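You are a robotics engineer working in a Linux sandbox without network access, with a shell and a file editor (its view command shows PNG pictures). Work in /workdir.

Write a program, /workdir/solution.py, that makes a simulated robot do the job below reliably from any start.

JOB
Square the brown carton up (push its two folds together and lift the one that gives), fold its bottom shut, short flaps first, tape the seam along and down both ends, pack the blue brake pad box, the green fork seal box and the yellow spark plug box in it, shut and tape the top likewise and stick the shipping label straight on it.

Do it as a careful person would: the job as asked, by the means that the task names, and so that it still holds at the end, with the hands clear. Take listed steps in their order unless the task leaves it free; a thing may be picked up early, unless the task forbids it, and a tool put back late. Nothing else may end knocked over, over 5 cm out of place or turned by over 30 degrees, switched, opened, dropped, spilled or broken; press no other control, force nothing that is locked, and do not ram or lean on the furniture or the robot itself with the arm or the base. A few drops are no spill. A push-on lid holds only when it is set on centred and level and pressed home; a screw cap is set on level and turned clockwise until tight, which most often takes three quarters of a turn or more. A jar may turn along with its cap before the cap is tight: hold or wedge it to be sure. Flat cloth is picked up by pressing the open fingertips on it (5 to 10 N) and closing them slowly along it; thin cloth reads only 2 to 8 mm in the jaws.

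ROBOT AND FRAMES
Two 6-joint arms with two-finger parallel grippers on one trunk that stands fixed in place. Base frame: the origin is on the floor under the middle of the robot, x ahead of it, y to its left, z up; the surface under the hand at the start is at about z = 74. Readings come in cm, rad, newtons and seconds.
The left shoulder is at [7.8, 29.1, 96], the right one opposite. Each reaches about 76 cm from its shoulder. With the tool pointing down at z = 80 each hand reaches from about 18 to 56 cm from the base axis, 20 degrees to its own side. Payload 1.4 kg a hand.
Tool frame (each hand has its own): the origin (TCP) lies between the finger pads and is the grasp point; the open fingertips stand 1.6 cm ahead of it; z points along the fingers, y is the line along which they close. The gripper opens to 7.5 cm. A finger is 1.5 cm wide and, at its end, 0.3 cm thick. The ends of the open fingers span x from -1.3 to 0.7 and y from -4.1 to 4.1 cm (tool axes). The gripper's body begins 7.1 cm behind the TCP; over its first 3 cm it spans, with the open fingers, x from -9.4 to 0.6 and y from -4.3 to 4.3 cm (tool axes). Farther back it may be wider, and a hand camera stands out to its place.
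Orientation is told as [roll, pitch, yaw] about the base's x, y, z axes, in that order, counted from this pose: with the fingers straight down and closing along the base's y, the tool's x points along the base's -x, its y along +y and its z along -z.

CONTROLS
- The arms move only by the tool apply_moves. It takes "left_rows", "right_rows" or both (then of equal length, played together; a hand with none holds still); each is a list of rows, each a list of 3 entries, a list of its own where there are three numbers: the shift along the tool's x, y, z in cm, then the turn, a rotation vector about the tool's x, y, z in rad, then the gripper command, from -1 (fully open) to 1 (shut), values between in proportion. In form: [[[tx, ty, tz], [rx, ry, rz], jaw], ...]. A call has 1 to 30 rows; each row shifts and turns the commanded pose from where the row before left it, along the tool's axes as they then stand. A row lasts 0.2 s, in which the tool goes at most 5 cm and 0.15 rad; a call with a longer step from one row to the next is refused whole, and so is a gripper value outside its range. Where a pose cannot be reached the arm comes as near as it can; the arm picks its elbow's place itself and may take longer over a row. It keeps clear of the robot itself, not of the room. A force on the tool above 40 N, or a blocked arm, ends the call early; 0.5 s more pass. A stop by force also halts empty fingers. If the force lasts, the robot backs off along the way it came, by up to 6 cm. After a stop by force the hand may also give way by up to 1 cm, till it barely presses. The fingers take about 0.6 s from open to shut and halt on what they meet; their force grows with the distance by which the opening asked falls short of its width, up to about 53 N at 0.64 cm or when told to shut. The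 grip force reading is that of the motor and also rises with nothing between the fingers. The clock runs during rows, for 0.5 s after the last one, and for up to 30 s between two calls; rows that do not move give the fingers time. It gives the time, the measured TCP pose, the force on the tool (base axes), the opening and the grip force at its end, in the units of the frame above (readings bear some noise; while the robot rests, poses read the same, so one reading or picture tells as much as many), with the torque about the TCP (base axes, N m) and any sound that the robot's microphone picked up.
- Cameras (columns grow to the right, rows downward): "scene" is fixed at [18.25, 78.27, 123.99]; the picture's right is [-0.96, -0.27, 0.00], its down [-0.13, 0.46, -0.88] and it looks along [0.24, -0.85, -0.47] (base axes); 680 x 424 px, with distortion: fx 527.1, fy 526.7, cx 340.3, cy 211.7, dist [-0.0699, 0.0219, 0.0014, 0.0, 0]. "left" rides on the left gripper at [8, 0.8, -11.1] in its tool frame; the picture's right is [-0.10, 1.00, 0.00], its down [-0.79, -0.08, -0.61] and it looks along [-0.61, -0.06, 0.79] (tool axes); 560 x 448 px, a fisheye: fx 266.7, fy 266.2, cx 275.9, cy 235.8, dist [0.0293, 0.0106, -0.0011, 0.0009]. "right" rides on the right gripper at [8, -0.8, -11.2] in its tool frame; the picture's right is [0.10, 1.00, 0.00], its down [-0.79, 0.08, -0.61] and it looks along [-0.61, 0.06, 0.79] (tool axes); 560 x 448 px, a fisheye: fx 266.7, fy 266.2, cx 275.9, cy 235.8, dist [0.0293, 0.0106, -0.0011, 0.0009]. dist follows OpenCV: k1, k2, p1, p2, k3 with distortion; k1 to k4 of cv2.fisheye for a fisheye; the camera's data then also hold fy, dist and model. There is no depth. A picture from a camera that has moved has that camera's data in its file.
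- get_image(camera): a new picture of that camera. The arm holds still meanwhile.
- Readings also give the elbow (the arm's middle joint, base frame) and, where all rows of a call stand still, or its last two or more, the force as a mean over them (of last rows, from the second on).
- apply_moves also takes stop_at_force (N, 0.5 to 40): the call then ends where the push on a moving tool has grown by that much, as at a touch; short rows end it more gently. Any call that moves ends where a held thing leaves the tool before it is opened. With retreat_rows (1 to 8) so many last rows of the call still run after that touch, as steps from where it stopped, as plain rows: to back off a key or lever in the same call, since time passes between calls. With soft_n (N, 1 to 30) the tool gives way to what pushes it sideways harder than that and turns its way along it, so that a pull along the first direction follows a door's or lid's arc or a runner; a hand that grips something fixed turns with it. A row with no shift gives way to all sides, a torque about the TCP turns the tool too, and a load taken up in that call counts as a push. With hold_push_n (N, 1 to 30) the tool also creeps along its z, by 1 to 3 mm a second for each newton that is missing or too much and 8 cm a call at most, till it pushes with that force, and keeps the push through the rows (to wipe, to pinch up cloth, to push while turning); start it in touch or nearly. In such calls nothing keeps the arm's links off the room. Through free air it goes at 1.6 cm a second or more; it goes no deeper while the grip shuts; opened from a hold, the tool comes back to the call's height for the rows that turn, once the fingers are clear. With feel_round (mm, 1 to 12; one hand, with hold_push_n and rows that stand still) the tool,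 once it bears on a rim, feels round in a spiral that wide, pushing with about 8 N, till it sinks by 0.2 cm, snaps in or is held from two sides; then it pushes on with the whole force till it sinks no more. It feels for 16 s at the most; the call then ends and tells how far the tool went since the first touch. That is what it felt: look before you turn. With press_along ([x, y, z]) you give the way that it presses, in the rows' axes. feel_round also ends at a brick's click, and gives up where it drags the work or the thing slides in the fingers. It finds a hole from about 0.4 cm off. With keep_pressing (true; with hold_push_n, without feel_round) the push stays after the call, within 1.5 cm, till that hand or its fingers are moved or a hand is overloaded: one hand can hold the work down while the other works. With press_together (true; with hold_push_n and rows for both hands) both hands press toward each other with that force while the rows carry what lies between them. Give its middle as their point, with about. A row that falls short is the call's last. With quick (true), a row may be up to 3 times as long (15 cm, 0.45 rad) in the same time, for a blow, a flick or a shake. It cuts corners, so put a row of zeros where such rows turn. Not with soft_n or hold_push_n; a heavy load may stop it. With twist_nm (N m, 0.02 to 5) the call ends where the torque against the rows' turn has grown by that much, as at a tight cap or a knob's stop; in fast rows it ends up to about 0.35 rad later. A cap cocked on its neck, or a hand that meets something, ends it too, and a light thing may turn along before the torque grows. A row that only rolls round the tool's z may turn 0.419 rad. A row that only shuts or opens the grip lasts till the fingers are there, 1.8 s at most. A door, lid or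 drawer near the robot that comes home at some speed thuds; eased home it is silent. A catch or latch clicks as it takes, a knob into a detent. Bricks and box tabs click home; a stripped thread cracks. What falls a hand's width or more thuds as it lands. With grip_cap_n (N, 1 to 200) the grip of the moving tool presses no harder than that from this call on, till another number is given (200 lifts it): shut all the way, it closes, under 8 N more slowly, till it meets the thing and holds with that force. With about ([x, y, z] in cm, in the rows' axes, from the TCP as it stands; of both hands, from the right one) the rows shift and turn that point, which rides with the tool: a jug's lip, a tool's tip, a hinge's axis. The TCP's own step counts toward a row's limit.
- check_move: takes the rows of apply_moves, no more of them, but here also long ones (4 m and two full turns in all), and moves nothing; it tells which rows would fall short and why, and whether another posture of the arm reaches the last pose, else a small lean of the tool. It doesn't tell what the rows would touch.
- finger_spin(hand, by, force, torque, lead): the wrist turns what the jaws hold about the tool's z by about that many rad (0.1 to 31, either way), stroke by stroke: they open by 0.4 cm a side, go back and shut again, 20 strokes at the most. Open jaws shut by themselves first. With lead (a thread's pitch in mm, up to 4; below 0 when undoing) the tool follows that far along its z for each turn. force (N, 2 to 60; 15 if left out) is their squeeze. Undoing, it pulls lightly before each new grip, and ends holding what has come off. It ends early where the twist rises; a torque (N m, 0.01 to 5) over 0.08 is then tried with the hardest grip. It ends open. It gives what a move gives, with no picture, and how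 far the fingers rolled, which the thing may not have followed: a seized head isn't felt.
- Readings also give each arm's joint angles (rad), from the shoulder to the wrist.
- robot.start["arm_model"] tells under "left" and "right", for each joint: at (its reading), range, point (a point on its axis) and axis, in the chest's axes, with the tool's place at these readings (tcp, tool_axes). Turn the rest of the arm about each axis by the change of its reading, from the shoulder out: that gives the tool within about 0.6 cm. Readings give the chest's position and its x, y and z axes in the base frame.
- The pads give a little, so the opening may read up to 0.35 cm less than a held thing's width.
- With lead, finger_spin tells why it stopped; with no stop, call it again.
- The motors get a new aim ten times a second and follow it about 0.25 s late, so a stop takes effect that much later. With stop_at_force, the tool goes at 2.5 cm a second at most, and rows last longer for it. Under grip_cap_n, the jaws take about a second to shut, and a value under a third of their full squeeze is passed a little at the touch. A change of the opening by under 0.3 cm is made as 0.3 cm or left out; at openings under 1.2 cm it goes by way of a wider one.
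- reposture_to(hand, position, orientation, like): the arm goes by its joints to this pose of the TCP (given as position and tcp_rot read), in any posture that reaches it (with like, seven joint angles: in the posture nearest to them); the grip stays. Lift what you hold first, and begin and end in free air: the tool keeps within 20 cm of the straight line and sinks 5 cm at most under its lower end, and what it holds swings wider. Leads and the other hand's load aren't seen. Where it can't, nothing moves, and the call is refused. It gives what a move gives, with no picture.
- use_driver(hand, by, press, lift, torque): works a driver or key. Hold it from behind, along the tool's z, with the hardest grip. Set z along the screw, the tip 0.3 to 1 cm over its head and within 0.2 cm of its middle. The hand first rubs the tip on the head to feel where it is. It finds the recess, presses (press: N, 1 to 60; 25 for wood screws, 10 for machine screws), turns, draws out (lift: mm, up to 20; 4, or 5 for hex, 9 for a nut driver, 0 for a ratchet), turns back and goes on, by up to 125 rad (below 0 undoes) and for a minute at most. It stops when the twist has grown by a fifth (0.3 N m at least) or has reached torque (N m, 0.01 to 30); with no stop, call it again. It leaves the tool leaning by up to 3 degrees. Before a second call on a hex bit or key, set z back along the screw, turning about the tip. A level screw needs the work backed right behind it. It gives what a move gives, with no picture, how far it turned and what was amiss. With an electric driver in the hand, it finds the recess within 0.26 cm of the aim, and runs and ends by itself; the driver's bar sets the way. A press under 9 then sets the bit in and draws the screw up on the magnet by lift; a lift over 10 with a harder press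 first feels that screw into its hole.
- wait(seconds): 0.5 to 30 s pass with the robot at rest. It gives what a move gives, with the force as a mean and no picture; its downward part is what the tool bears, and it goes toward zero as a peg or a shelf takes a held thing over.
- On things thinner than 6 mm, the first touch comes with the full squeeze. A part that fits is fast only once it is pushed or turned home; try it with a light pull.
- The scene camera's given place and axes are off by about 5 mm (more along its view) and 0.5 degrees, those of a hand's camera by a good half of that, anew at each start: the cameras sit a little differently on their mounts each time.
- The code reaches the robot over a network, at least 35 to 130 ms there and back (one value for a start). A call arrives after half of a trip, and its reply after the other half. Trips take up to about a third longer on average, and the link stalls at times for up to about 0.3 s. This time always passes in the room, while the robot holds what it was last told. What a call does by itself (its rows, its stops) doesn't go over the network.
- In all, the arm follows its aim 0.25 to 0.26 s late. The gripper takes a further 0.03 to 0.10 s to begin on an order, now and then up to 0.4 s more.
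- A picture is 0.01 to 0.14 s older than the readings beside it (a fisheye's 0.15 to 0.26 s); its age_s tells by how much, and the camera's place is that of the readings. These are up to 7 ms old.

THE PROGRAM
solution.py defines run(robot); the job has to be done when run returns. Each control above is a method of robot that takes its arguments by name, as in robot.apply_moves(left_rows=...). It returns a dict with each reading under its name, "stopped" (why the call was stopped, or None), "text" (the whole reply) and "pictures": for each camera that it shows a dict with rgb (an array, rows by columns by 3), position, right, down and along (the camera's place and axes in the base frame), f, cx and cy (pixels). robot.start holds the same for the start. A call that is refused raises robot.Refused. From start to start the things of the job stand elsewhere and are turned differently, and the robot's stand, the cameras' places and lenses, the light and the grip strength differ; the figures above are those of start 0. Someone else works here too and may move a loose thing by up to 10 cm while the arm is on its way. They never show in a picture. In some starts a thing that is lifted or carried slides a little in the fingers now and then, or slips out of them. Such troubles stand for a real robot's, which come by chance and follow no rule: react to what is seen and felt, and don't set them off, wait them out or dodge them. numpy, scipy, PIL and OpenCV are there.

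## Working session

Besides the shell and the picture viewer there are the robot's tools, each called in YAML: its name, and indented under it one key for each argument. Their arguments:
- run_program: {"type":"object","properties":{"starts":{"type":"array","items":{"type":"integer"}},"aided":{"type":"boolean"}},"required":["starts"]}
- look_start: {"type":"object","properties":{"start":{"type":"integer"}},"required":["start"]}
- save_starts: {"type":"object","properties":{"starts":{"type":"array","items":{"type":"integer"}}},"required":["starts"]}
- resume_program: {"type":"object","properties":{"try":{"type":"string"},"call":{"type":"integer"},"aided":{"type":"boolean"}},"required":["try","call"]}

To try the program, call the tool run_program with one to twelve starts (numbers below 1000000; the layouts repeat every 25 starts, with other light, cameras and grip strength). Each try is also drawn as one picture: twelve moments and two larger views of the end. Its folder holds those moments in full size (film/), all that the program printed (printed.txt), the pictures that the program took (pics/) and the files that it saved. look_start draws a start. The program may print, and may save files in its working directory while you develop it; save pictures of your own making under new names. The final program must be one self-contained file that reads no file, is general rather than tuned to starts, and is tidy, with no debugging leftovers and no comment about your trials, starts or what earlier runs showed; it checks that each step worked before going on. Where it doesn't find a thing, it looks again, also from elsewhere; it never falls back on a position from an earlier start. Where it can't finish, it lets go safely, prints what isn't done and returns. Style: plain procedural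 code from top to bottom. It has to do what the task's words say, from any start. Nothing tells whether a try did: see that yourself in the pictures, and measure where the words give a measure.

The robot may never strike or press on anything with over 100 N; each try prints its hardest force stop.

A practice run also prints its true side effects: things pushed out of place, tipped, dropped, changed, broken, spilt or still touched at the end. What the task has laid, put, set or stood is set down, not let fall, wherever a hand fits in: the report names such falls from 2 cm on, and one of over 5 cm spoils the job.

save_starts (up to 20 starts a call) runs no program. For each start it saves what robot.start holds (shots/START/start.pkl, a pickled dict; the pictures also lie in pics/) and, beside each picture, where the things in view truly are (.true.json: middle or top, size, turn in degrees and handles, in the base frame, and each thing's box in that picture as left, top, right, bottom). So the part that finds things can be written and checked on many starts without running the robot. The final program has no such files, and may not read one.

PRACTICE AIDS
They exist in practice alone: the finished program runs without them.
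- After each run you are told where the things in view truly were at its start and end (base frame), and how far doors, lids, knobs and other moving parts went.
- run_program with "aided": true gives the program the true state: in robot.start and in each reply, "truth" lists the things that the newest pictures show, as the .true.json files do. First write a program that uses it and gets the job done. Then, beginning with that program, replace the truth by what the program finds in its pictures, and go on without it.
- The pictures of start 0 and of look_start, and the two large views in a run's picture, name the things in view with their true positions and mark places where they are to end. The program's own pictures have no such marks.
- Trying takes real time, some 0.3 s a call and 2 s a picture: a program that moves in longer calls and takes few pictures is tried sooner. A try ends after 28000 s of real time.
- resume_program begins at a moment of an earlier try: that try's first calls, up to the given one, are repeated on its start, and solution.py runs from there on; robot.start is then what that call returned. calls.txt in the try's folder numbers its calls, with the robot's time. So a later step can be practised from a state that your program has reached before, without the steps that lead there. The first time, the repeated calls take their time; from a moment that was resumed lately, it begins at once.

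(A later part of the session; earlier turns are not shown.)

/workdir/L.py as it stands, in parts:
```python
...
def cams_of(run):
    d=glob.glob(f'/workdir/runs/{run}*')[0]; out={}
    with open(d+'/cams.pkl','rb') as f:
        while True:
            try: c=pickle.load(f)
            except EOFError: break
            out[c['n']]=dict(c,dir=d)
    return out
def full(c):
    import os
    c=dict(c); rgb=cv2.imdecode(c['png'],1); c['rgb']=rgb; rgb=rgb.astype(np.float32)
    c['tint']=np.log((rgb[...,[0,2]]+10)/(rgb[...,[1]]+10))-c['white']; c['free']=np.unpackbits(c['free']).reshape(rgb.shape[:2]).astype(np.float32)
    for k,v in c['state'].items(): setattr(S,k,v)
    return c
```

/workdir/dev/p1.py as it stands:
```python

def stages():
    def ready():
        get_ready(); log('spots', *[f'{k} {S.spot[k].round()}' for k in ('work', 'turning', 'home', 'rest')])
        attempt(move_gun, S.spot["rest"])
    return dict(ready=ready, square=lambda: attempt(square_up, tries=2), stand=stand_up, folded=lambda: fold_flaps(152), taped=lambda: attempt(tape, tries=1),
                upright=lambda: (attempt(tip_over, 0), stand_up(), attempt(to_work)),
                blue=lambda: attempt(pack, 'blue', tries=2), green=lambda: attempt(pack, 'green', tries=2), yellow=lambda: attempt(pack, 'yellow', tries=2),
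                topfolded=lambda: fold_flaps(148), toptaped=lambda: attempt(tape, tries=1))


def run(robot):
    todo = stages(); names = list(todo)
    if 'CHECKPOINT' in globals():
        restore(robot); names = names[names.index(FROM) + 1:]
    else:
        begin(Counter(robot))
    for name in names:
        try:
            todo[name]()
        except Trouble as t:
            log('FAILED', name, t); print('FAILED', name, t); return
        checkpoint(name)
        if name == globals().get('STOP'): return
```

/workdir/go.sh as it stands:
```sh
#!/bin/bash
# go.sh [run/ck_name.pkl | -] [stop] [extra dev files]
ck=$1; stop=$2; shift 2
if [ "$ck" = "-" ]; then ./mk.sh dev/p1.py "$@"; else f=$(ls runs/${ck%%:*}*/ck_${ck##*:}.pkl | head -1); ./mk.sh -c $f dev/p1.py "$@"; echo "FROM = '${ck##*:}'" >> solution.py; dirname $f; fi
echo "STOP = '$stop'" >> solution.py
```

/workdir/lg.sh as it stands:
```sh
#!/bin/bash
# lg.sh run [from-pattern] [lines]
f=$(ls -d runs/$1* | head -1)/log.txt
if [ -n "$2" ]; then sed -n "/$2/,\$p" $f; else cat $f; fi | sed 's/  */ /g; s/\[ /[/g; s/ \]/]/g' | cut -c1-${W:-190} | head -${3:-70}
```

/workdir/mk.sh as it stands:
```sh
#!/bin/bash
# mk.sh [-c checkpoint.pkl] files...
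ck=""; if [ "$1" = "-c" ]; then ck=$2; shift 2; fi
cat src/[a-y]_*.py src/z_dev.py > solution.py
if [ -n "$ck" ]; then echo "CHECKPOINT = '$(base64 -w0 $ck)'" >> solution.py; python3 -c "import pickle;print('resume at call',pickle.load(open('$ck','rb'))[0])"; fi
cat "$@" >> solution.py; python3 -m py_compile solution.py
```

resume_program:
  try: "086_start1"
  call: 529
  aided: true

```text
start 1: the program ran to its end; ended at 1241 s after 168 calls; force stops 0; side effects: none; picture: runs/091_start1/film.png
truly, at the start (base frame, cm): brown carton middle [48.0, -12.0, 74.2], turned -90.0 degrees; blue brake pad box middle [46.6, 25.2, 75.8], turned -9.0 degrees; brown carton inside top [43.5, -12.0, 81.8], turned -90.0 degrees; green fork seal box middle [43.9, 10.5, 75.7], turned -10.0 degrees; yellow spark plug box middle [45.8, 17.7, 75.7], turned -8.0 degrees; shipping label middle [59.9, 13.0, 81.5], turned -90.0 degrees; brown carton left bottom flap middle [39.5, -8.5, 74.8], turned to 0.0 degrees (shut 90.0, open 0.0); brown carton front bottom flap middle [39.1, -12.0, 74.2], turned to 0.0 degrees (shut 90.0, open 0.0); brown carton left wall middle [48.0, -8.5, 74.8], turned to 2.0 degrees (shut 90.0, open 0.0); brown carton back bottom flap middle [39.1, -27.0, 75.1], turned to 0.0 degrees (shut 90.0, open 0.0); brown carton right bottom flap middle [39.5, -30.5, 74.4], turned to -0.0 degrees (shut 90.0, open 0.0); brown carton back wall middle [48.0, -27.0, 75.1], turned to 178.0 degrees (shut 90.0, open 0.0); brown carton left top flap middle [56.5, -8.5, 74.8], turned to 0.0 degrees (shut 90.0, open 0.0); brown carton front top flap middle [56.9, -12.0, 74.2], turned to 0.0 degrees (shut 90.0, open 0.0); brown carton right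 wall middle [48.0, -30.5, 74.4], turned to 2.0 degrees (shut 90.0, open 0.0); brown carton back top flap middle [56.9, -27.0, 75.1], turned to 0.0 degrees (shut 90.0, open 0.0)
truly, at the end (base frame, cm): brown carton middle [52.3, -17.9, 79.2], turned -54.0 degrees; blue brake pad box middle [51.7, -24.3, 76.1], turned -53.0 degrees; brown carton inside top [46.0, -22.4, 74.8], turned -54.0 degrees; green fork seal box middle [46.2, -17.4, 76.0], turned 125.0 degrees; yellow spark plug box middle [45.5, -24.9, 75.9], turned -52.0 degrees; shipping label middle [59.9, 13.0, 81.5], turned -90.0 degrees; brown carton front top flap middle [52.2, -18.0, 88.1], turned to 0.6 degrees (shut 90.0, open 0.0); brown carton back top flap middle [40.0, -27.2, 88.1], turned to 0.7 degrees (shut 90.0, open 0.0); brown carton left top flap middle [39.6, -13.5, 87.7], turned to -0.0 degrees (shut 90.0, open 0.0); brown carton right top flap middle [52.6, -31.6, 87.7], turned to 1.5 degrees (shut 90.0, open 0.0); brown carton back wall middle [40.0, -27.2, 79.2], turned to 91.4 degrees (shut 90.0, open 0.0); brown carton left wall middle [39.6, -13.5, 79.2], turned to 88.6 degrees (shut 90.0, open 0.0); brown carton right wall middle [52.7, -31.6, 79.2], turned to 88.6 degrees (shut 90.0, open 0.0); brown carton front bottom flap middle [49.2, -20.2, 74.2], turned to 90.3 degrees (shut 90.0, open 0.0); brown carton back bottom flap middle [43.1, -25.0, 74.2], turned to 90.2 degrees (shut 90.0, open 0.0); brown carton left bottom flap middle [41.9, -16.6, 74.6], turned to 90.0 degrees (shut 90.0, open 0.0)
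truly, parts that move: brown carton left bottom flap turns from 90 (shut) to 0 (open) degrees: 0 at the start, 0 to 91.2 on the way, 90 at the end; brown carton front bottom flap turns from 90 (shut) to 0 (open) degrees: 0 at the start, 0 to 90.3 on the way, 90.3 at the end; brown carton left wall turns from 90 (shut) to 0 (open) degrees: 2 at the start, 2 to 88.6 on the way, 88.6 at the end; brown carton back bottom flap turns from 90 (shut) to 0 (open) degrees: 0 at the start, 0 to 90.3 on the way, 90.2 at the end; brown carton right bottom flap turns from 90 (shut) to 0 (open) degrees: -0 at the start, -0 to 90.7 on the way, 89.9 at the end; brown carton back wall turns from 90 (shut) to 0 (open) degrees: 178 at the start, 91.4 to 178 on the way, 91.4 at the end; brown carton left top flap turns from 90 (shut) to 0 (open) degrees: 0 at the start, 0 to 0 on the way, -0 at the end; brown carton front top flap turns from 90 (shut) to 0 (open) degrees: 0 at the start, 0 to 0.6 on the way, 0.6 at the end
```

```bash
cd /workdir; W=220 ./lg.sh 091
```

```text
== pack blue
blue [46.57 24.34 350.14] 5.0 [0.89, 0.47] 1.0
green [43.79 9.89 348.59] 5.6 [0.63, 0.43] 0.78
yellow [45.45 17. 351.2] 2.6 [0.8, 0.8] 1.0
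ways {'left': (array([22.]), 1.0), 'right': (array([45.6]), -9.885872189929227)}
blue [46.57 24.41 350.51] 5.0 [0.8, 0.45] 0.99
again [-0. 0.08 0.38]
box #546 [52.3, -17.9, 79.2] -54.0 90 bb=90 bt=1 rt=2 lw=89 L[46.4 24.5 80.2] e[-0.1 0.1 -0.4] F[0 0 -3] g5.0 d2.1/3
('blue brake pad box', [46.7, 25.1, 80.6], -9.0, 0)
hand on [42. 0.24 -16.56] 0.8
put #553 [52.3, -17.9, 79.2] -54.0 90 bb=90 fb=90 bt=1 rt=2 lw=89 L[41.9 0.3 75.9] e[-0.1 0.1 0.7] F[-2 0 4] g5.0 d1.8/1
blue [41.93 0.39 343.95] 5.0 [0.57, 0.35] 0.93
again [-0.07 0.15 0.51]
box #566 [52.3, -17.9, 79.2] -54.0 90 bb=90 fb=90 bt=1 rt=2 lw=89 R[38.4 1.1 79.7] e[-0.1 -0.2 -0.5] F[0 0 -4] g5.0 d2.6/3
('blue brake pad box', [41.8, 0.7, 79.9], -16.0, 1)
carton [0.19 0.19 -0.79 88.45] [0.88 0.23 0.35] [0.99 0.84] err [0.03 -0.41 0.07] spread 0.03 sq 88.6
in9 #578 [52.3, -17.9, 79.2] -54.0 90 bb=90 fb=90 lb=91 rb=91 bt=1 rt=2 rw=89 R[48.2 -22.8 83.6] e[-0.3 -0.1 -0.2] F[0 0 0] g5.0 d0.6/1
in5 #580 [52.3, -17.9, 79.2] -54.0 90 bb=90 fb=90 lb=91 rb=91 bt=1 rt=2 lw=89 R[49.1 -22.1 79.7] e[-0.2 0.1 -0.1] F[0 0 -1] g5.0 d0.7/1
in2 #582 [52.3, -17.9, 79.2] -54.0 90 bb=90 fb=90 lb=91 rb=91 bt=1 rt=2 lw=89 R[49.1 -22. 76.9] e[-0.2 0.2 -0.1] F[1 -1 -1] g5.0 d0.7/0
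('blue brake pad box', [51.7, -24.4, 77.0], -54.0, 13)
out #585 [52.3, -17.9, 79.2] -54.0 90 bb=90 fb=90 rb=90 bt=1 rt=2 lw=89 R[48.6 -23.1 95.7] e[0.2 -0.2 -0.1] F[0 0 -1] g5.7 d1.1/1
packed blue 30.821250800509006
checkpoint blue call 587
== pack green
green [43.88 9.86 349.43] 5.6 [0.84, 0.45] 1.0
yellow [45.03 17.1 351.41] 2.6 [0.42, 0.42] 0.85
ways {'left': (array([22.]), 1.0), 'right': (array([31.47]), 1.0)}
green [43.77 9.78 349.65] 5.6 [0.8, 0.41] 1.0
again [-0.11 -0.08 0.22]
box #602 [52.3, -17.9, 79.2] -54.0 90 lb=91 bt=1 rt=2 lw=89 L[44.1 9.7 80.7] e[0.3 -0.1 0.1] F[2 0 -2] g5.5 d1.6/2
('green fork seal box', [44.2, 10.4, 80.8], -10.0, 1)
hand on [41.54 -0.25 -22.6] 0.8
put #607 [52.3, -17.9, 79.2] -54.0 90 bb=90 fb=90 lb=91 bt=1 lw=89 L[41.2 -0. 75.2] e[-0.3 0.2 0.] F[-2 2 4] g5.5 d1.4/1
green [41.21 0.12 337.7] 5.6 [0.63, 0.31] 0.98
again [-0.33 0.37 0.3]
box #624 [52.3, -17.9, 79.2] -54.0 90 bb=90 fb=90 lb=91 rb=90 bt=1 lw=89 R[39.1 1.3 80.2] e[0.2 0.2 -0.] F[0 1 -2] g5.4 d1.9/2
('green fork seal box', [41.6, 0.9, 80.4], -22.0, 1)
carton [0. -0.11 -0.25 87.91] [0.95 0.23 0.67] [0.98 0.62] err [0.03 -0.52 0.07] spread 0.06 sq 88.6
in9 #636 [52.3, -17.9, 79.2] -54.0 90 bb=90 fb=90 lb=91 rb=90 bt=1 rt=2 lw=89 R[46.6 -20.4 84.1] e[-0.1 -0. 0.3] F[1 0 2] g5.4 d0.9/2
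in5 #638 [52.3, -17.9, 79.2] -54.0 90 bb=90 fb=90 lb=91 rb=90 bt=1 rt=2 lw=89 R[47.3 -19.8 79.9] e[-0.1 0.1 0.1] F[0 0 0] g5.4 d1.0/2
in2 #640 [52.3, -17.9, 79.2] -54.0 90 bb=90 fb=90 lb=91 rb=90 bt=1 rt=2 lw=89 R[47.4 -20. 77.6] e[0. -0.1 0.1] F[0 0 1] g5.4 d1.0/2
('green fork seal box', [46.2, -17.4, 77.6], 125.0, 14)
out #642 [52.3, -17.9, 79.2] -54.0 90 bb=90 fb=90 lb=90 rb=90 bt=1 rt=2 lw=89 R[46.6 -20.6 95.5] e[0.1 -0.1 -0.3] F[-2 0 -1] g6.1 d1.1/1
packed green 6.033256514638197
checkpoint green call 644
== pack yellow
yellow [45.51 17.02 351.58] 2.6 [0.79, 0.79] 1.0
ways {'left': (array([22.]), 1.0), 'right': (array([45.6]), -2.4040329914081258)}
yellow [45.76 17.05 351.56] 2.6 [0.86, 0.86] 1.0
again [0.25 0.03 -0.03]
box #657 [52.3, -17.9, 79.2] -54.0 90 lb=90 bt=1 rt=2 lw=89 L[46. 17. 80.6] e[0.3 -0.1 0.] F[0 0 -2] g2.5 d1.5/1
('yellow spark plug box', [46.1, 17.6, 80.7], -8.0, 1)
hand on [41.29 1.75 -13.01] 0.8
put #663 [52.3, -17.9, 79.2] -54.0 90 bb=90 fb=90 lb=90 bt=1 lw=89 L[41. 1.8 75.3] e[-0.3 0.1 0.1] F[-1 0 5] g2.5 d1.5/1
yellow [40.79 2.02 347.1] 2.6 [0.69, 0.69] 1.0
again [-0.5 0.28 0.11]
box #677 [52.3, -17.9, 79.2] -54.0 90 bb=90 fb=90 bt=1 rt=2 lw=89 R[39.2 2.3 80.] e[-0.1 -0. -0.2] F[0 0 -3] g2.5 d2.3/2
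('yellow spark plug box', [41.0, 2.5, 80.3], -13.0, 0)
carton [-0.02 0.07 0.26 88.18] [0.9 0.23 0.58] [0.99 0.77] err [0. -0.45 0.07] spread 0.05 sq 88.6
in9 #686 [52.3, -17.9, 79.2] -54.0 90 bb=90 fb=90 lb=90 bt=1 rt=2 lw=89 R[46.6 -22.3 83.8] e[-0.3 -0.1 0.] F[-1 0 1] g2.5 d1.1/1
in5 #688 [52.3, -17.9, 79.2] -54.0 90 bb=90 fb=90 lb=90 rb=90 bt=1 lw=89 R[44.1 -24.1 79.8] e[-0.2 -0. -0.] F[-1 0 2] g2.5 d1.3/2
in2 #690 [52.3, -17.9, 79.2] -54.0 90 bb=90 fb=90 lb=90 rb=90 bt=1 lw=89 R[44.2 -24.2 77.1] e[-0.1 -0.1 -0.1] F[1 1 1] g2.5 d1.1/1
('yellow spark plug box', [45.4, -25.0, 77.3], -54.0, 3)
out #693 [52.3, -17.9, 79.2] -54.0 90 bb=90 fb=90 lb=90 bt=1 rt=2 lw=89 R[47.6 -21.6 95.7] e[0.1 0.2 -0.1] F[-1 0 -2] g3.2 d1.0/1
packed yellow 9.356979907085872
checkpoint yellow call 697
```

```bash
cd /workdir; cat > /tmp/v1.py <<'E'
exec(open('/workdir/L.py').read())
import sys
C=cams_of(sys.argv[1]); print([(k,c['name']) for k,c in C.items()])
ims=[cv2.resize(full(C[int(k)])['rgb'][:,:,::-1],(560,448)) for k in sys.argv[2:]]
while len(ims)%3: ims.append(0*ims[0])
if ims: cv2.imwrite('/workdir/v/a.png',np.vstack([np.hstack(ims[i:i+3]) for i in range(0,len(ims),3)]))
E
cp /tmp/v1.py cv.py; python3 cv.py 091
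```

```text
[(533, 'left'), (536, 'left'), (561, 'right'), (571, 'scene'), (572, 'left'), (573, 'right'), (587, 'right'), (591, 'left'), (594, 'left'), (615, 'right'), (630, 'scene'), (631, 'left'), (632, 'right'), (644, 'right'), (648, 'left'), (651, 'left'), (669, 'right'), (682, 'scene'), (683, 'left'), (684, 'right'), (697, 'right')]
```

```bash
cd /workdir; python3 cv.py 091 573 632 684 587 644 697 >/dev/null
```

```text
(no output)
```

View /workdir/v/a.png

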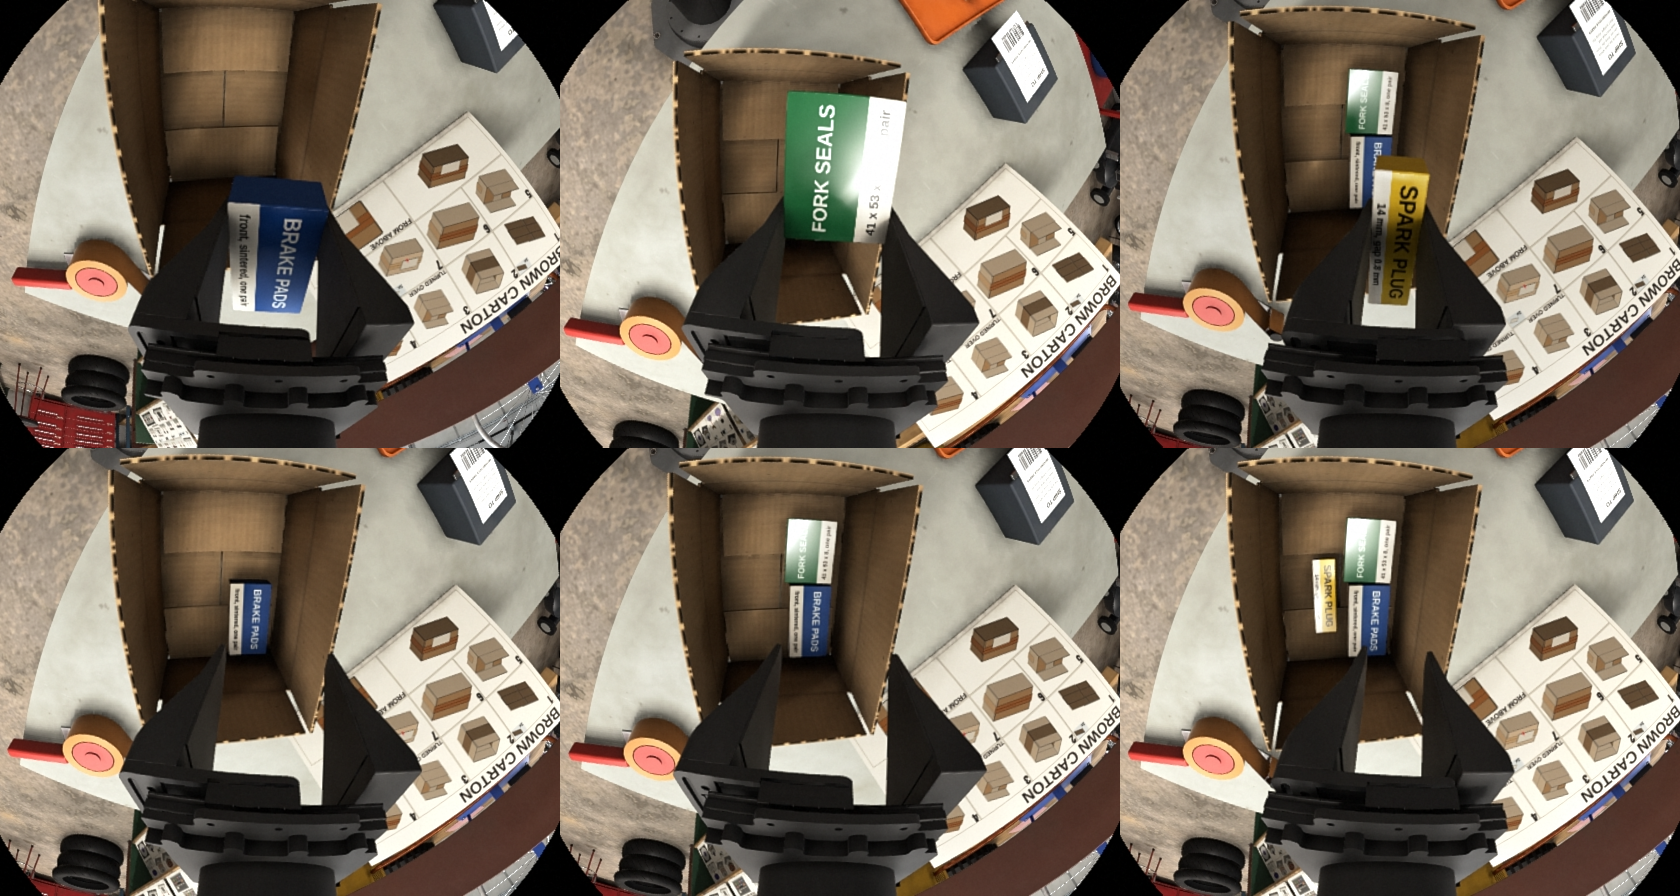

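```bash
cd /workdir; cat src/f_flaps.py src/g_tape.py
```

```text
# ---------------------------------------------------------------- folding the flaps

def hinge(flap):
    """The middle of an upper flap's hinge, and the direction into the carton there."""
    c, A, s = panels(STAND, *S.shape)[3 * flap]
    return c + s[0] * EZ, A[:, 2]


def carton_with(angles):
    return panels(S.place, *with_flaps(S.shape, angles))


def note_flaps(angles):
    note_carton(S.place, with_flaps(S.shape, angles))


def hold_carton(hand):
    """Pinch the upright near flap from above, toward the hand's own end. Gives the pose to leave by."""
    along = side_of(hand) * EY
    blocks = surroundings("carton") + [b for i, b in enumerate(S.room["carton"]) if i != 3 * NEAR + 2]
    pose_at = lambda x, up=0.0: world((hinge(NEAR)[0] + (FLAP - 1.5 + up) * EZ + x[1] * along, tool(-90, x[0])))

    def judge(x):
        yield (9.5 - x[1]) / 2
        yield (x[1] - 4) / 2
        for up in (0, 4):
            yield ease(hand, pose_at(x, up), blocks, 3.0, touching=True)

    x = decide("hold the carton", judge, (30 * side_of(hand), 7), (25, 2))
    make_room(hand, pose_at(x), pose_at(x, 4))
    approach(hand, pose_at(x, 4), 3.0)
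    confirm()
    move(v=1, **{hand: pose_at(x)})
    settle(hand)
    if not shut(hand, 25, 0.12, 0.8):
        raise Trouble("the near flap is not between the fingers")
    stay(hand, push={hand: -3 * EZ}); th('pinch')
    return pose_at(x, 4)


def release(hand, leave):
    stay(hand, push={hand: np.zeros(3)})
    stay(hand, gap={hand: 3.0})
    move(v=1, **{hand: leave})


def off_middle(angle):
    """How far toward the held near wall a short flap is pushed at least, lest the carton be pushed askew and jam it."""
    return np.interp(angle, (30, 50, 100), (5.6, 4.8, -5))


def push_over(hand, flap, route, *angles):
    """Push a short flap through the angles while the other hand holds the carton against it."""
    for a, b in itertools.pairwise(angles):
        level = 2.8 * way(*hinge(flap)[1]) * cos(b)
        play({hand: [route(t) for t in np.linspace(a, b, int((b - a) / 4) + 2)[1:]], other(hand): [S.aim[other(hand)]]},
             {hand: level - 2.8 * EZ * sin(b), other(hand): -level - 3 * EZ}); th('a%d' % b)
        if norm(miss(hand)) > 2.5:
            raise Trouble("a short flap does not give")


def crimp(flap, limit, held):
    """With the right hand astride a short flap's hinge, take the flap down into the carton and pinch it toward its wall,
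    so that it springs back to about level. While the carton is held, the flap is first pushed over from upright."""
    left = np.sign(hinge(flap)[1][1])
    gap = lambda angle: np.interp(angle, (90, 123, 135, 152), (7.2, 6.4, 3.8, 2.1))

    def pose_at(x, angle):
        middle, inward = hinge(flap)
        r = np.interp(angle, (50, 90, 123, 135, 152), (6, 5.2, 5.7, 4.5, 3.6))
        aside = np.clip(x[2], off_middle(angle) if held else -5, 5.6)
        lean = np.clip(x[1], np.interp(angle, (60, 123), (-15, 5)), 20)
        tip = middle + r * sin(angle) * inward + r * cos(angle) * EZ - aside * EX
        return world(at(tip, tool(heading(left * inward) - np.interp(angle, (30, 70), (102, 90)), x[0], 0, left * lean), TIP + left * gap(angle) / 2 * EY))

    if not held:
        travel("left", PARK["left"])
    fixed = surroundings("carton")
    route = plan("fold a short flap", "right", pose_at, (limit, 123, 90) + (65, 40, -15) * held, lambda a: fixed + carton_with({flap: max(a, 0)}), gap,
                 [(5, 12, 2)], (12, 8, 2.5))
    approach("right", route(-15) if held else shifted(route(90), 4 * EZ), gap(0), TIP + left * 3 * EY)
    if held:
        push_over("right", flap, route, -15, 0, 12, 30, 60, 90)
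    else:
        confirm()
        move(v=0.6, right=route(90), push=dict(right=-2.3 * EZ)); th('a90')
    for angle in (106, 123, 135, limit):
        move(v=0.6, n=4, right=route(angle), gap=dict(right=gap(angle)), push=dict(right=-2.3 * EZ), lenient=2); th('k%d' % angle)
        if norm(miss("right")) > 2.2:
            raise Trouble("a short flap does not give")
    rest(10)
    move(n=5, right=route(123), gap=dict(right=gap(123)), push=dict(right=np.zeros(3)), lenient=2)
    move(v=1, right=route(90), gap=dict(right=gap(90)), lenient=2)
    move(v=1, right=shifted(route(90), 4 * EZ)); th('free')
    note_flaps({flap: 92})


def fold_right_flap(limit):
    to_work()
    leave = hold_carton("left")
    crimp(RIGHT, limit, True)
    release("left", leave)


def push_left_flap(limit=128):
    """The left hand pushes the left flap well over, so that it stays low enough to be crimped."""
    to_work()
    leave = hold_carton("right")

    def pose_at(x, angle):
        middle, inward = hinge(LEFT)
        out, r = EZ * sin(angle) - inward * cos(angle), np.interp(angle, (30, 70, 120), (6.3, 6.5, 5.5))
        place = middle + r * (inward * sin(angle) + EZ * cos(angle)) + out * BOARD / 2 - np.clip(x[3], max(off_middle(angle), -3), 5.6) * EX
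        return world(fingertips(place, out, tool(x[0] - 90, x[1] + np.interp(angle, (0, 60, 128), (82, 55, 38)), x[2])))

    fixed = surroundings("carton")
    route = plan("fold a short flap", "left", pose_at, (limit, 100, 70, 50, 30, -15), lambda a: fixed + carton_with({LEFT: max(a, 0)}), lambda a: 0,
                 [(0, 0, 0, 0), (0, 0, 70, 0), (0, 0, -70, 0)], (12, 8, 35, 2))
    approach("left", route(-15), 0)
    push_over("left", LEFT, route, -15, 0, 12, 30, 60, 90, limit)
    rest(10)
    play(dict(left=[route(t) for t in np.linspace(limit, 45, 14)[1:]]), dict(left=np.zeros(3))); th('free')
    note_flaps({LEFT: 75})
    travel("left", PARK["left"])
    release("right", leave)


def crimp_left_flap(limit):
    to_work()
    crimp(LEFT, limit, False)


def crease(flap, limit=84):
    """Pinch a long flap's left end and turn it about its hinge, bearing down on the carton meanwhile."""
    to_work((FAR, NEAR))
    start = S.shape[2][flap]
    if start > 36:
        return

    def pose_at(x, angle, back=0.0):
        middle, inward = hinge(flap)
        return world(swung(at(middle + x[1] * EY + x[2] * EZ, tool(-90, x[0]), back * EZ), middle, np.cross(EZ, inward), angle))

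    fixed, blocks = surroundings("carton"), S.room["carton"]

    def judge(x):
        yield (10.3 - x[1]) * 2
        yield (6.2 - x[2]) * 2
        yield (x[2] - 4) * 2
        for angle, back in ((limit, 0), (60, 0), (start, 4.5), (start, 0), (40, 0), (50, 4.5)):
            near = fixed + [blocks[3 * (2 - flap) + 2]] + (blocks[::3] if angle < 70 else [])
            yield 2 * ease("left", pose_at(x, angle, back), near, 3.0 if back else 0.3, touching=True)

    x = decide("crease a long flap", judge, (75, 9.3, 5.5), (12, 0.7, 0.5), -0.6)
    make_room("left", pose_at(x, start), pose_at(x, limit))
    approach("left", pose_at(x, start, 4.5), 3.5)
    confirm()
    move(v=1, left=pose_at(x, start))
    settle("left")
    if not shut("left", 200, 0.1, 0.8):
        raise Trouble("a long flap is not between the fingers")
    p, R = S.aim["left"]
    S.push["left"] = (np.zeros(3), R.T @ (world((hinge(flap)[0] + x[1] * EY, R))[0] - p))
    stay("left", push=dict(left=-6 * EZ)); th('pinch', ['left'])
    for a, b in itertools.pairwise(np.linspace(start, limit, 4)):
        play(dict(left=[pose_at(x, t) for t in np.linspace(a, b, 8)[1:]])); th('a%d' % b, ['left'])
    rest(8)
    play(dict(left=[pose_at(x, t) for t in np.linspace(limit, 52, 8)[1:]]), dict(left=np.zeros(3)))
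    stay("left", gap=dict(left=2.5))
    move(v=1, left=pose_at(x, 52, 4.5)); th('free', ['left'])
    note_flaps({flap: 48})
    survey(loose=(FAR, NEAR))
    if S.shape[2][flap] < 36:
        raise Trouble("a long flap has sprung back")


def fold_flaps(limit):
    attempt(fold_right_flap, limit)
    attempt(push_left_flap)
    attempt(crimp_left_flap, limit)
    attempt(crease, NEAR)
    attempt(crease, FAR)


# ---------------------------------------------------------------- the tape gun

# The gun is carried about in a grip from behind the handle, but taping needs the reverse grip.
HANDLE = vec(-19.5, 3.2, 0)
WORK_GRIP = (HANDLE, tool(180, -20))
ROLLER, GUN_HIGH = 1.15, TABLE + 2.9
END, DOWN_END = LONG / 2 + BOARD + ROLLER, 6.2
BEAR, NONE = 2.4, (0, 0, 0)


def gripping(gun, grip, up=0.0):
    return within(gun, *grip[0]) + up * EZ, gun[1] @ grip[1]


def in_tool(grip, points):
    return (points - grip[0]) @ grip[1]


def note_gun(x):
    S.spot["gun"], S.room["gun"] = x, carried(upright(*x, GUN_HIGH), GUN)


def seek_gun(x, y):
    """Look for the gun round a place, from elsewhere if need be."""
    S.room.pop("gun", None)
    for turned, reach in ((0, 15), (30, 20), (-20, 24)):
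        zone = corners(block((x - reach, x + reach), (y - 0.8 * reach, y + 0.8 * reach), (GUN_HIGH, GUN_HIGH)))
        found = find_gun([watch("right", zone, reach, 12 + reach, turned)], around(x, y, reach + 18))
        if found is not None:
            return note_gun(found)
    raise Trouble("the tape gun was not found")


def locate_gun():
    seek_gun(*within(upright(*S.spot["gun"], 0), -14, 5, 0)[:2])


def hold_gun(grip):
    S.grip = grip
    carry("right", "gun", in_tool(grip, filled([corners(b) for b in GUN], 2.0)), (4.5, in_tool(grip, vec(-13, 4.5, 0))))
    S.push["right"] = (S.push["right"][0], in_tool(grip, np.zeros(3)))


def take_gun(grip):
    approach("right", gripping(upright(*S.spot["gun"], GUN_HIGH), grip, 6), OPEN)
    cam = look("right")
    x, share = refine([cam], [hued(cam, RED, 17)], GUN_RED, S.spot["gun"], GUN_HIGH)
    log("gun again", x - S.spot["gun"], share)
    if share < 0.35:
        raise Trouble("the tape gun has moved")
    gun = upright(*x, GUN_HIGH)
    move(v=1, right=gripping(gun, grip))
    settle("right")
    if not shut("right", 200, 1.5, 2.8):
        raise Trouble("the tape gun's handle is not between the fingers")
    del S.room["gun"]
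    hold_gun(grip)
    move(v=1, right=gripping(gun, grip, 3)); th('gun', ['right'])


def check_grip():
    """See by its red hub how far the gun has slid in the fingers."""
    cam, (p, R) = look("right"), pose("right")
    Q = R @ S.grip[1].T
    build = lambda x: (carried((p - Q @ (S.grip[0] + (x[0], 0, x[1])), Q), GUN_RED[1:]), [cam])
    x, shares = fit(build, (0, 0), np.zeros(2), (1, 1), [hued(cam, RED, 17)], (40, 25, 12, 6, 4, 4), 0.4)
    log("grip", x, shares)
    if shares[0] > 0.3:
        hold_gun((S.grip[0] + (x[0], 0, x[1]), S.grip[1]))
    if opening("right") < 1.5 or shares[0] <= 0.3 or np.any(np.abs(S.grip[0] - HANDLE) > (2.5, 1, 0.9)):
        raise Trouble("the tape gun has slipped in the fingers")


def put_gun(x):
    gun, grip = upright(*x, GUN_HIGH), S.grip
    travel("right", gripping(gun, grip, 3))
    settle("right")
    S.push["right"] = (np.zeros(3), S.load["right"][1])
    move(v=0.5, right=gripping(gun, grip), push=dict(right=-5 * EZ)); th('put', ['right'])
    carry("right", None)
    S.push["right"] = (np.zeros(3), TIP)
    stay("right", n=5, gap=dict(right=OPEN))
    move(v=2, right=gripping(gun, grip, 6))
    note_gun(x)


def move_gun(x):
    """Take the gun from behind and set it down at x, y and heading."""
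    if not S.thing["right"]:
        locate_gun()
        grip, blocks = lambda p: (HANDLE - max(p[1], 0) * EX, tool(0, p[0])), surroundings("gun")
        ways = list(itertools.product((upright(*S.spot["gun"], GUN_HIGH), upright(*x, GUN_HIGH)), (6, 0)))
        take_gun(grip(decide("take the gun", lambda p: (ease("right", gripping(gun, grip(p), up), blocks, OPEN) for gun, up in ways), (20, 0), (12, 1))))
    put_gun(x)
    locate_gun()
    if norm(S.spot["gun"][:2] - x[:2]) > 3 or abs(wrap(S.spot["gun"][2] - x[2])) > 8:
        raise Trouble("the tape gun does not lie where it was put")


def gun_rest(flat):
    """A place for the gun out of the carton's way, where it can be taken in either grip."""
    base, blocks = lying(*flat, 2), surroundings("gun", "carton", "table")
    busy = [(within(base, 0, -18, 0), base[1], vec(14, 8, 9))] + [(*upright(*S.spot[k], TABLE), vec(17, 13, 9)) for k in ("work", "turning")]
    points = filled([corners(b) for b in GUN], 3.0)

    def spot(x):
        return vec(*within(upright(*x, 0), *-HANDLE)[:2], x[2])

    def judge(x):
        gun = upright(*spot(x), GUN_HIGH)
        feet = gun[0] + corners(*GUN[:2]) @ gun[1].T
        yield min(feet[:, 0].min() - (flat[0] - 15), feet[:, 1].min() - (flat[1] - 63)) / 2
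        yield clearance(gun[0] + points @ gun[1].T, busy + blocks).min() / 4
        for grip, up in itertools.product(((HANDLE, tool(0, 30)), WORK_GRIP), (0, 6)):
            yield ease("right", gripping(gun, grip, up), blocks, OPEN)

    return spot(decide("set the gun down", judge, (flat[0] - 11, flat[1] - 50, 30), (5, 5, 15)))


# ---------------------------------------------------------------- taping

def taping(along, high, lean):
    """The tool's pose with the roller's axis this far along the seam and this high over the carton's top."""
    u, v = -EZ * cos(lean) - EY * sin(lean), EZ * sin(lean) - EY * cos(lean)
    return world(gripping((along * EY + (TOP + high) * EZ, np.column_stack([u, v, np.cross(u, v)])), S.grip))


def roll(*legs):
    """Take the roller through legs (along, high, lean, force, rows). Where it presses, the left hand, if it is on the carton,
    bears down hard meanwhile. Gives the number of times that the tape was heard to pay out."""
    path, forces = [S.aim["right"]], [S.push["right"][0]]
    for along, high, lean, force, n in legs:
        path += line(path[-1], taping(along, high, lean), n)
        forces += list(np.linspace(forces[-1], way(*force), n + 1)[1:])
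    S.heard, light = [], S.push["left"][0]
    if np.any(light) and norm(forces, axis=1).max() > 3:
        hard = light * np.interp(range(len(path) + 7), (-1, 3, len(path) + 2, len(path) + 6), (1, BEAR, BEAR, 1))[:, None]
        play(dict(left=[S.aim["left"]], right=path[:1] * 3 + path + path[-1:] * 4),
             dict(left=hard, right=np.array(forces[:1] * 3 + forces + forces[-1:] * 4)), lenient=1)
    else:
        play(dict(right=path[1:]), dict(right=np.array(forces[1:])), lenient=1)
    G = world((np.zeros(3), np.eye(3)))[1]
    log('roll', legs[-1][:3], G.T @ miss("right"), np.round(G.T @ S.last['right_contact_force']), G.T @ miss("left"), truth().get('brown carton', {}).get('centre'), trail('left'))
    if "snap" in S.heard:
        raise Trouble("the tape parted too soon")
    return S.heard.count("rip")


def tape_end(side, lean, start, stop):
    """Roll the tape onto an end wall between two depths, and note by the roller where the wall then stands."""
    for force in (5.5, 7):
        roll((side * (END + 0.8), -start, lean, NONE, 4))
        settle("right")
        push, along = vec(0, -side * force, 0), side * END
        taken = roll((along, -start, lean, NONE, 2), (along, -start, lean, push, 3), (along, -stop, lean, push, 10), (along, -stop, lean, 2.2 * unit(push), 3))
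        note_carton(shifted(S.place, way(0, miss("right") @ way(0, 1, 0), 0)), S.shape)
        roll((along + side * 0.8, -stop, lean, NONE, 4))
        if taken:
            return
    raise Trouble("the tape does not take on an end of the carton")


def press_shut():
    """Press both long flaps down with the left hand astride the seam."""
    pose_at = lambda x, high: world(at(vec(0, 5, TOP + high), tool(-90, x[0]), TIP))
    blocks = surroundings("carton") + carton_with({FAR: 90, NEAR: 90})
    x = decide("press the flaps shut", lambda x: (ease("left", pose_at(x, high), blocks, OPEN, touching=True) for high in (0, 7)), (25,), (8,))
    approach("left", pose_at(x, 7), OPEN)
    confirm()
    move(v=1, left=pose_at(x, 3.8))
    force = bearable("left", pose_at(x, 0), -9 * EZ)
    move(v=0.4, left=pose_at(x, 1.5), gap=dict(left=6), push=dict(left=0.8 * force), lenient=2); th('p2', ['left'])
    move(v=0.4, left=pose_at(x, 0), gap=dict(left=4.5), push=dict(left=force), lenient=2); th('p3', ['left']); log('force', force)


def lift_left():
    stay("left", push=dict(left=np.zeros(3)))
    move(v=1, left=shifted(S.aim["left"], 4 * EZ - S.aim["left"][1][:, 2]))
    travel("left", PARK["left"])


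def steady(lean):
    """Bear on the top beyond the seam with the flanks of the left fingers, leaving the left end free for the gun."""
    pose_at = lambda x, high=0: fingertips(world((vec(x[2], x[3], TOP + high), np.eye(3)))[0], EZ, tool(x[0], x[1]), 2.5)
    guns = [figure("right", taping(*a, lean)) for a in ((END + 1, -DOWN_END), (END + 1, ROLLER + 0.6), (END, -1), (9, ROLLER))]
    blocks = surroundings()

    def judge(x):
        yield (6.4 - x[2]) / 0.8
        yield (9.5 - x[3]) / 2
        yield (x[1] - 62) / 10
        for gun in guns:
            yield ease("left", pose_at(x), blocks, 2.5, gun, True)
            yield ease("left", leading("left", pose_at(x), -8 * BEAR * EZ), ROBOT, 2.5, [part[gun[2] != 1] for part in gun[:2]])
        yield ease("left", pose_at(x, 4), blocks, 2.5, mate("left"), True)

    x = decide("steady the carton", judge, (heading(way(0, -1, 0)) - 35, 76, 5.3, 7), (20, 8, 1, 3))
    approach("left", pose_at(x, 4), 2.5)
    confirm(2.5)
    move(v=0.5, left=pose_at(x), push=dict(left=bearable("left", pose_at(x), -9 * EZ)), lenient=2); th('steady')


def tape(lean=45):
    """Run the gun's roller up the right end, along the seam and down the left end, and pull away to part the tape."""
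    if S.thing["right"]:
        put_gun(S.spot["rest"])
    to_work((FAR, NEAR))
    locate_gun()
    take_gun(WORK_GRIP)
    travel("right", taping(-END - 4, -DOWN_END, 0))
    press_shut()
    check_grip(); checkpoint('pressed')
    tape_end(-1, 0, DOWN_END, 1.2); th('end', ['left'])
    if miss("left")[2] > 1.3:
        raise Trouble("the long flaps do not shut")
    roll((-END - 0.8, ROLLER + 0.8, 0, NONE, 5), (-10, ROLLER + 0.8, 0, NONE, 6))
    settle("right")
    down = (0, 0, -6)
    if roll((-10, ROLLER, 0, down, 4), (-2.5, ROLLER, 0, down, 13)) < 2:
        raise Trouble("the tape does not take on the seam")
    note_flaps({FAR: 90, NEAR: 90})
    lift_left()
    roll((4, ROLLER, 25, down, 13)); th('top')
    checkpoint('top')
    steady(lean)
    check_grip()
    if not roll((10.2, ROLLER, lean, down, 13), (10.2, ROLLER + 0.7, lean, NONE, 3)):
        raise Trouble("the tape does not take on the seam")
    roll((END + 0.8, ROLLER + 0.7, lean, NONE, 6))
    tape_end(1, lean, 1.2, DOWN_END); th('end')
    lift_left()
    S.heard = []
    move(v=1, right=taping(END + 10, 1 - DOWN_END, lean)); th('cut')
    if "snap" not in S.heard:
        raise Trouble("the tape was not heard to part")
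    put_gun(S.spot["rest"])
    survey((FAR, NEAR))
    if min(S.shape[2][FAR], S.shape[2][NEAR]) < 80:
        raise Trouble("the tape does not hold the flaps shut")
    note_flaps({FAR: 90, NEAR: 90})
```

```bash
cd /workdir; ./go.sh 091:yellow toptaped
```

```text
resume at call 697
runs/091_start1
```

resume_program:
  try: "091_start1"
  call: 697
  aided: true

```text
start 1: the program ran to its end; ended at 1590 s after 190 calls; force stops 0; side effects: pc gun is still touched; picture: runs/092_start1/film.png
truly, at the start (base frame, cm): brown carton middle [48.0, -12.0, 74.2], turned -90.0 degrees; blue brake pad box middle [46.6, 25.2, 75.8], turned -9.0 degrees; brown carton inside top [43.5, -12.0, 81.8], turned -90.0 degrees; green fork seal box middle [43.9, 10.5, 75.7], turned -10.0 degrees; yellow spark plug box middle [45.8, 17.7, 75.7], turned -8.0 degrees; shipping label middle [59.9, 13.0, 81.5], turned -90.0 degrees; brown carton left bottom flap middle [39.5, -8.5, 74.8], turned to 0.0 degrees (shut 90.0, open 0.0); brown carton front bottom flap middle [39.1, -12.0, 74.2], turned to 0.0 degrees (shut 90.0, open 0.0); brown carton left wall middle [48.0, -8.5, 74.8], turned to 2.0 degrees (shut 90.0, open 0.0); brown carton back bottom flap middle [39.1, -27.0, 75.1], turned to 0.0 degrees (shut 90.0, open 0.0); brown carton right bottom flap middle [39.5, -30.5, 74.4], turned to -0.0 degrees (shut 90.0, open 0.0); brown carton back wall middle [48.0, -27.0, 75.1], turned to 178.0 degrees (shut 90.0, open 0.0); brown carton left top flap middle [56.5, -8.5, 74.8], turned to 0.0 degrees (shut 90.0, open 0.0); brown carton front top flap middle [56.9, -12.0, 74.2], turned to 0.0 degrees (shut 90.0, open 0.0); brown carton right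 wall middle [48.0, -30.5, 74.4], turned to 2.0 degrees (shut 90.0, open 0.0); brown carton back top flap middle [56.9, -27.0, 75.1], turned to 0.0 degrees (shut 90.0, open 0.0)
truly, at the end (base frame, cm): brown carton middle [51.7, -16.8, 79.2], turned -58.0 degrees; blue brake pad box middle [50.7, -23.0, 76.1], turned -58.0 degrees; yellow spark plug box middle [44.5, -23.4, 75.9], turned -57.0 degrees; shipping label middle [59.9, 13.0, 81.5], turned -90.0 degrees; brown carton left top flap middle [41.5, -14.8, 83.9], turned to 90.2 degrees (shut 90.0, open 0.0); red tape gun middle [51.8, -38.9, 99.1], turned 114.0 degrees; brown carton front top flap middle [49.2, -18.5, 86.6], turned to 52.8 degrees (shut 90.0, open 0.0); brown carton back top flap middle [41.5, -23.7, 86.6], turned to 53.0 degrees (shut 90.0, open 0.0); brown carton left wall middle [39.3, -11.7, 79.2], turned to 88.6 degrees (shut 90.0, open 0.0); brown carton back wall middle [38.9, -25.4, 79.2], turned to 91.4 degrees (shut 90.0, open 0.0); brown carton right top flap middle [49.2, -27.4, 84.0], turned to 88.6 degrees (shut 90.0, open 0.0); brown carton back bottom flap middle [42.2, -23.3, 74.2], turned to 90.0 degrees (shut 90.0, open 0.0); brown carton right bottom flap middle [49.2, -27.4, 74.5], turned to 89.7 degrees (shut 90.0, open 0.0); brown carton right wall middle [51.3, -30.6, 79.2], turned to 88.6 degrees (shut 90.0, open 0.0); orange spares tray middle [45.4, 17.8, 74.7], turned -99.0 degrees; label feeder middle [62.5, 13.0, 77.7], turned -90.0 degrees
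truly, parts that move: brown carton left bottom flap turns from 90 (shut) to 0 (open) degrees: 0 at the start, 0 to 89.9 on the way, 89.7 at the end; brown carton front bottom flap turns from 90 (shut) to 0 (open) degrees: 0 at the start, 0 to 90.2 on the way, 90 at the end; brown carton left wall turns from 90 (shut) to 0 (open) degrees: 2 at the start, 2 to 88.6 on the way, 88.6 at the end; brown carton back bottom flap turns from 90 (shut) to 0 (open) degrees: 0 at the start, 0 to 90.3 on the way, 90 at the end; brown carton right bottom flap turns from 90 (shut) to 0 (open) degrees: -0 at the start, -0 to 90.7 on the way, 89.7 at the end; brown carton back wall turns from 90 (shut) to 0 (open) degrees: 178 at the start, 91.4 to 178 on the way, 91.4 at the end; brown carton left top flap turns from 90 (shut) to 0 (open) degrees: 0 at the start, 0 to 149.2 on the way, 90.2 at the end; brown carton front top flap turns from 90 (shut) to 0 (open) degrees: 0 at the start, 0 to 90 on the way, 52.8 at the end
FAILED toptaped the tape parted too soon
```

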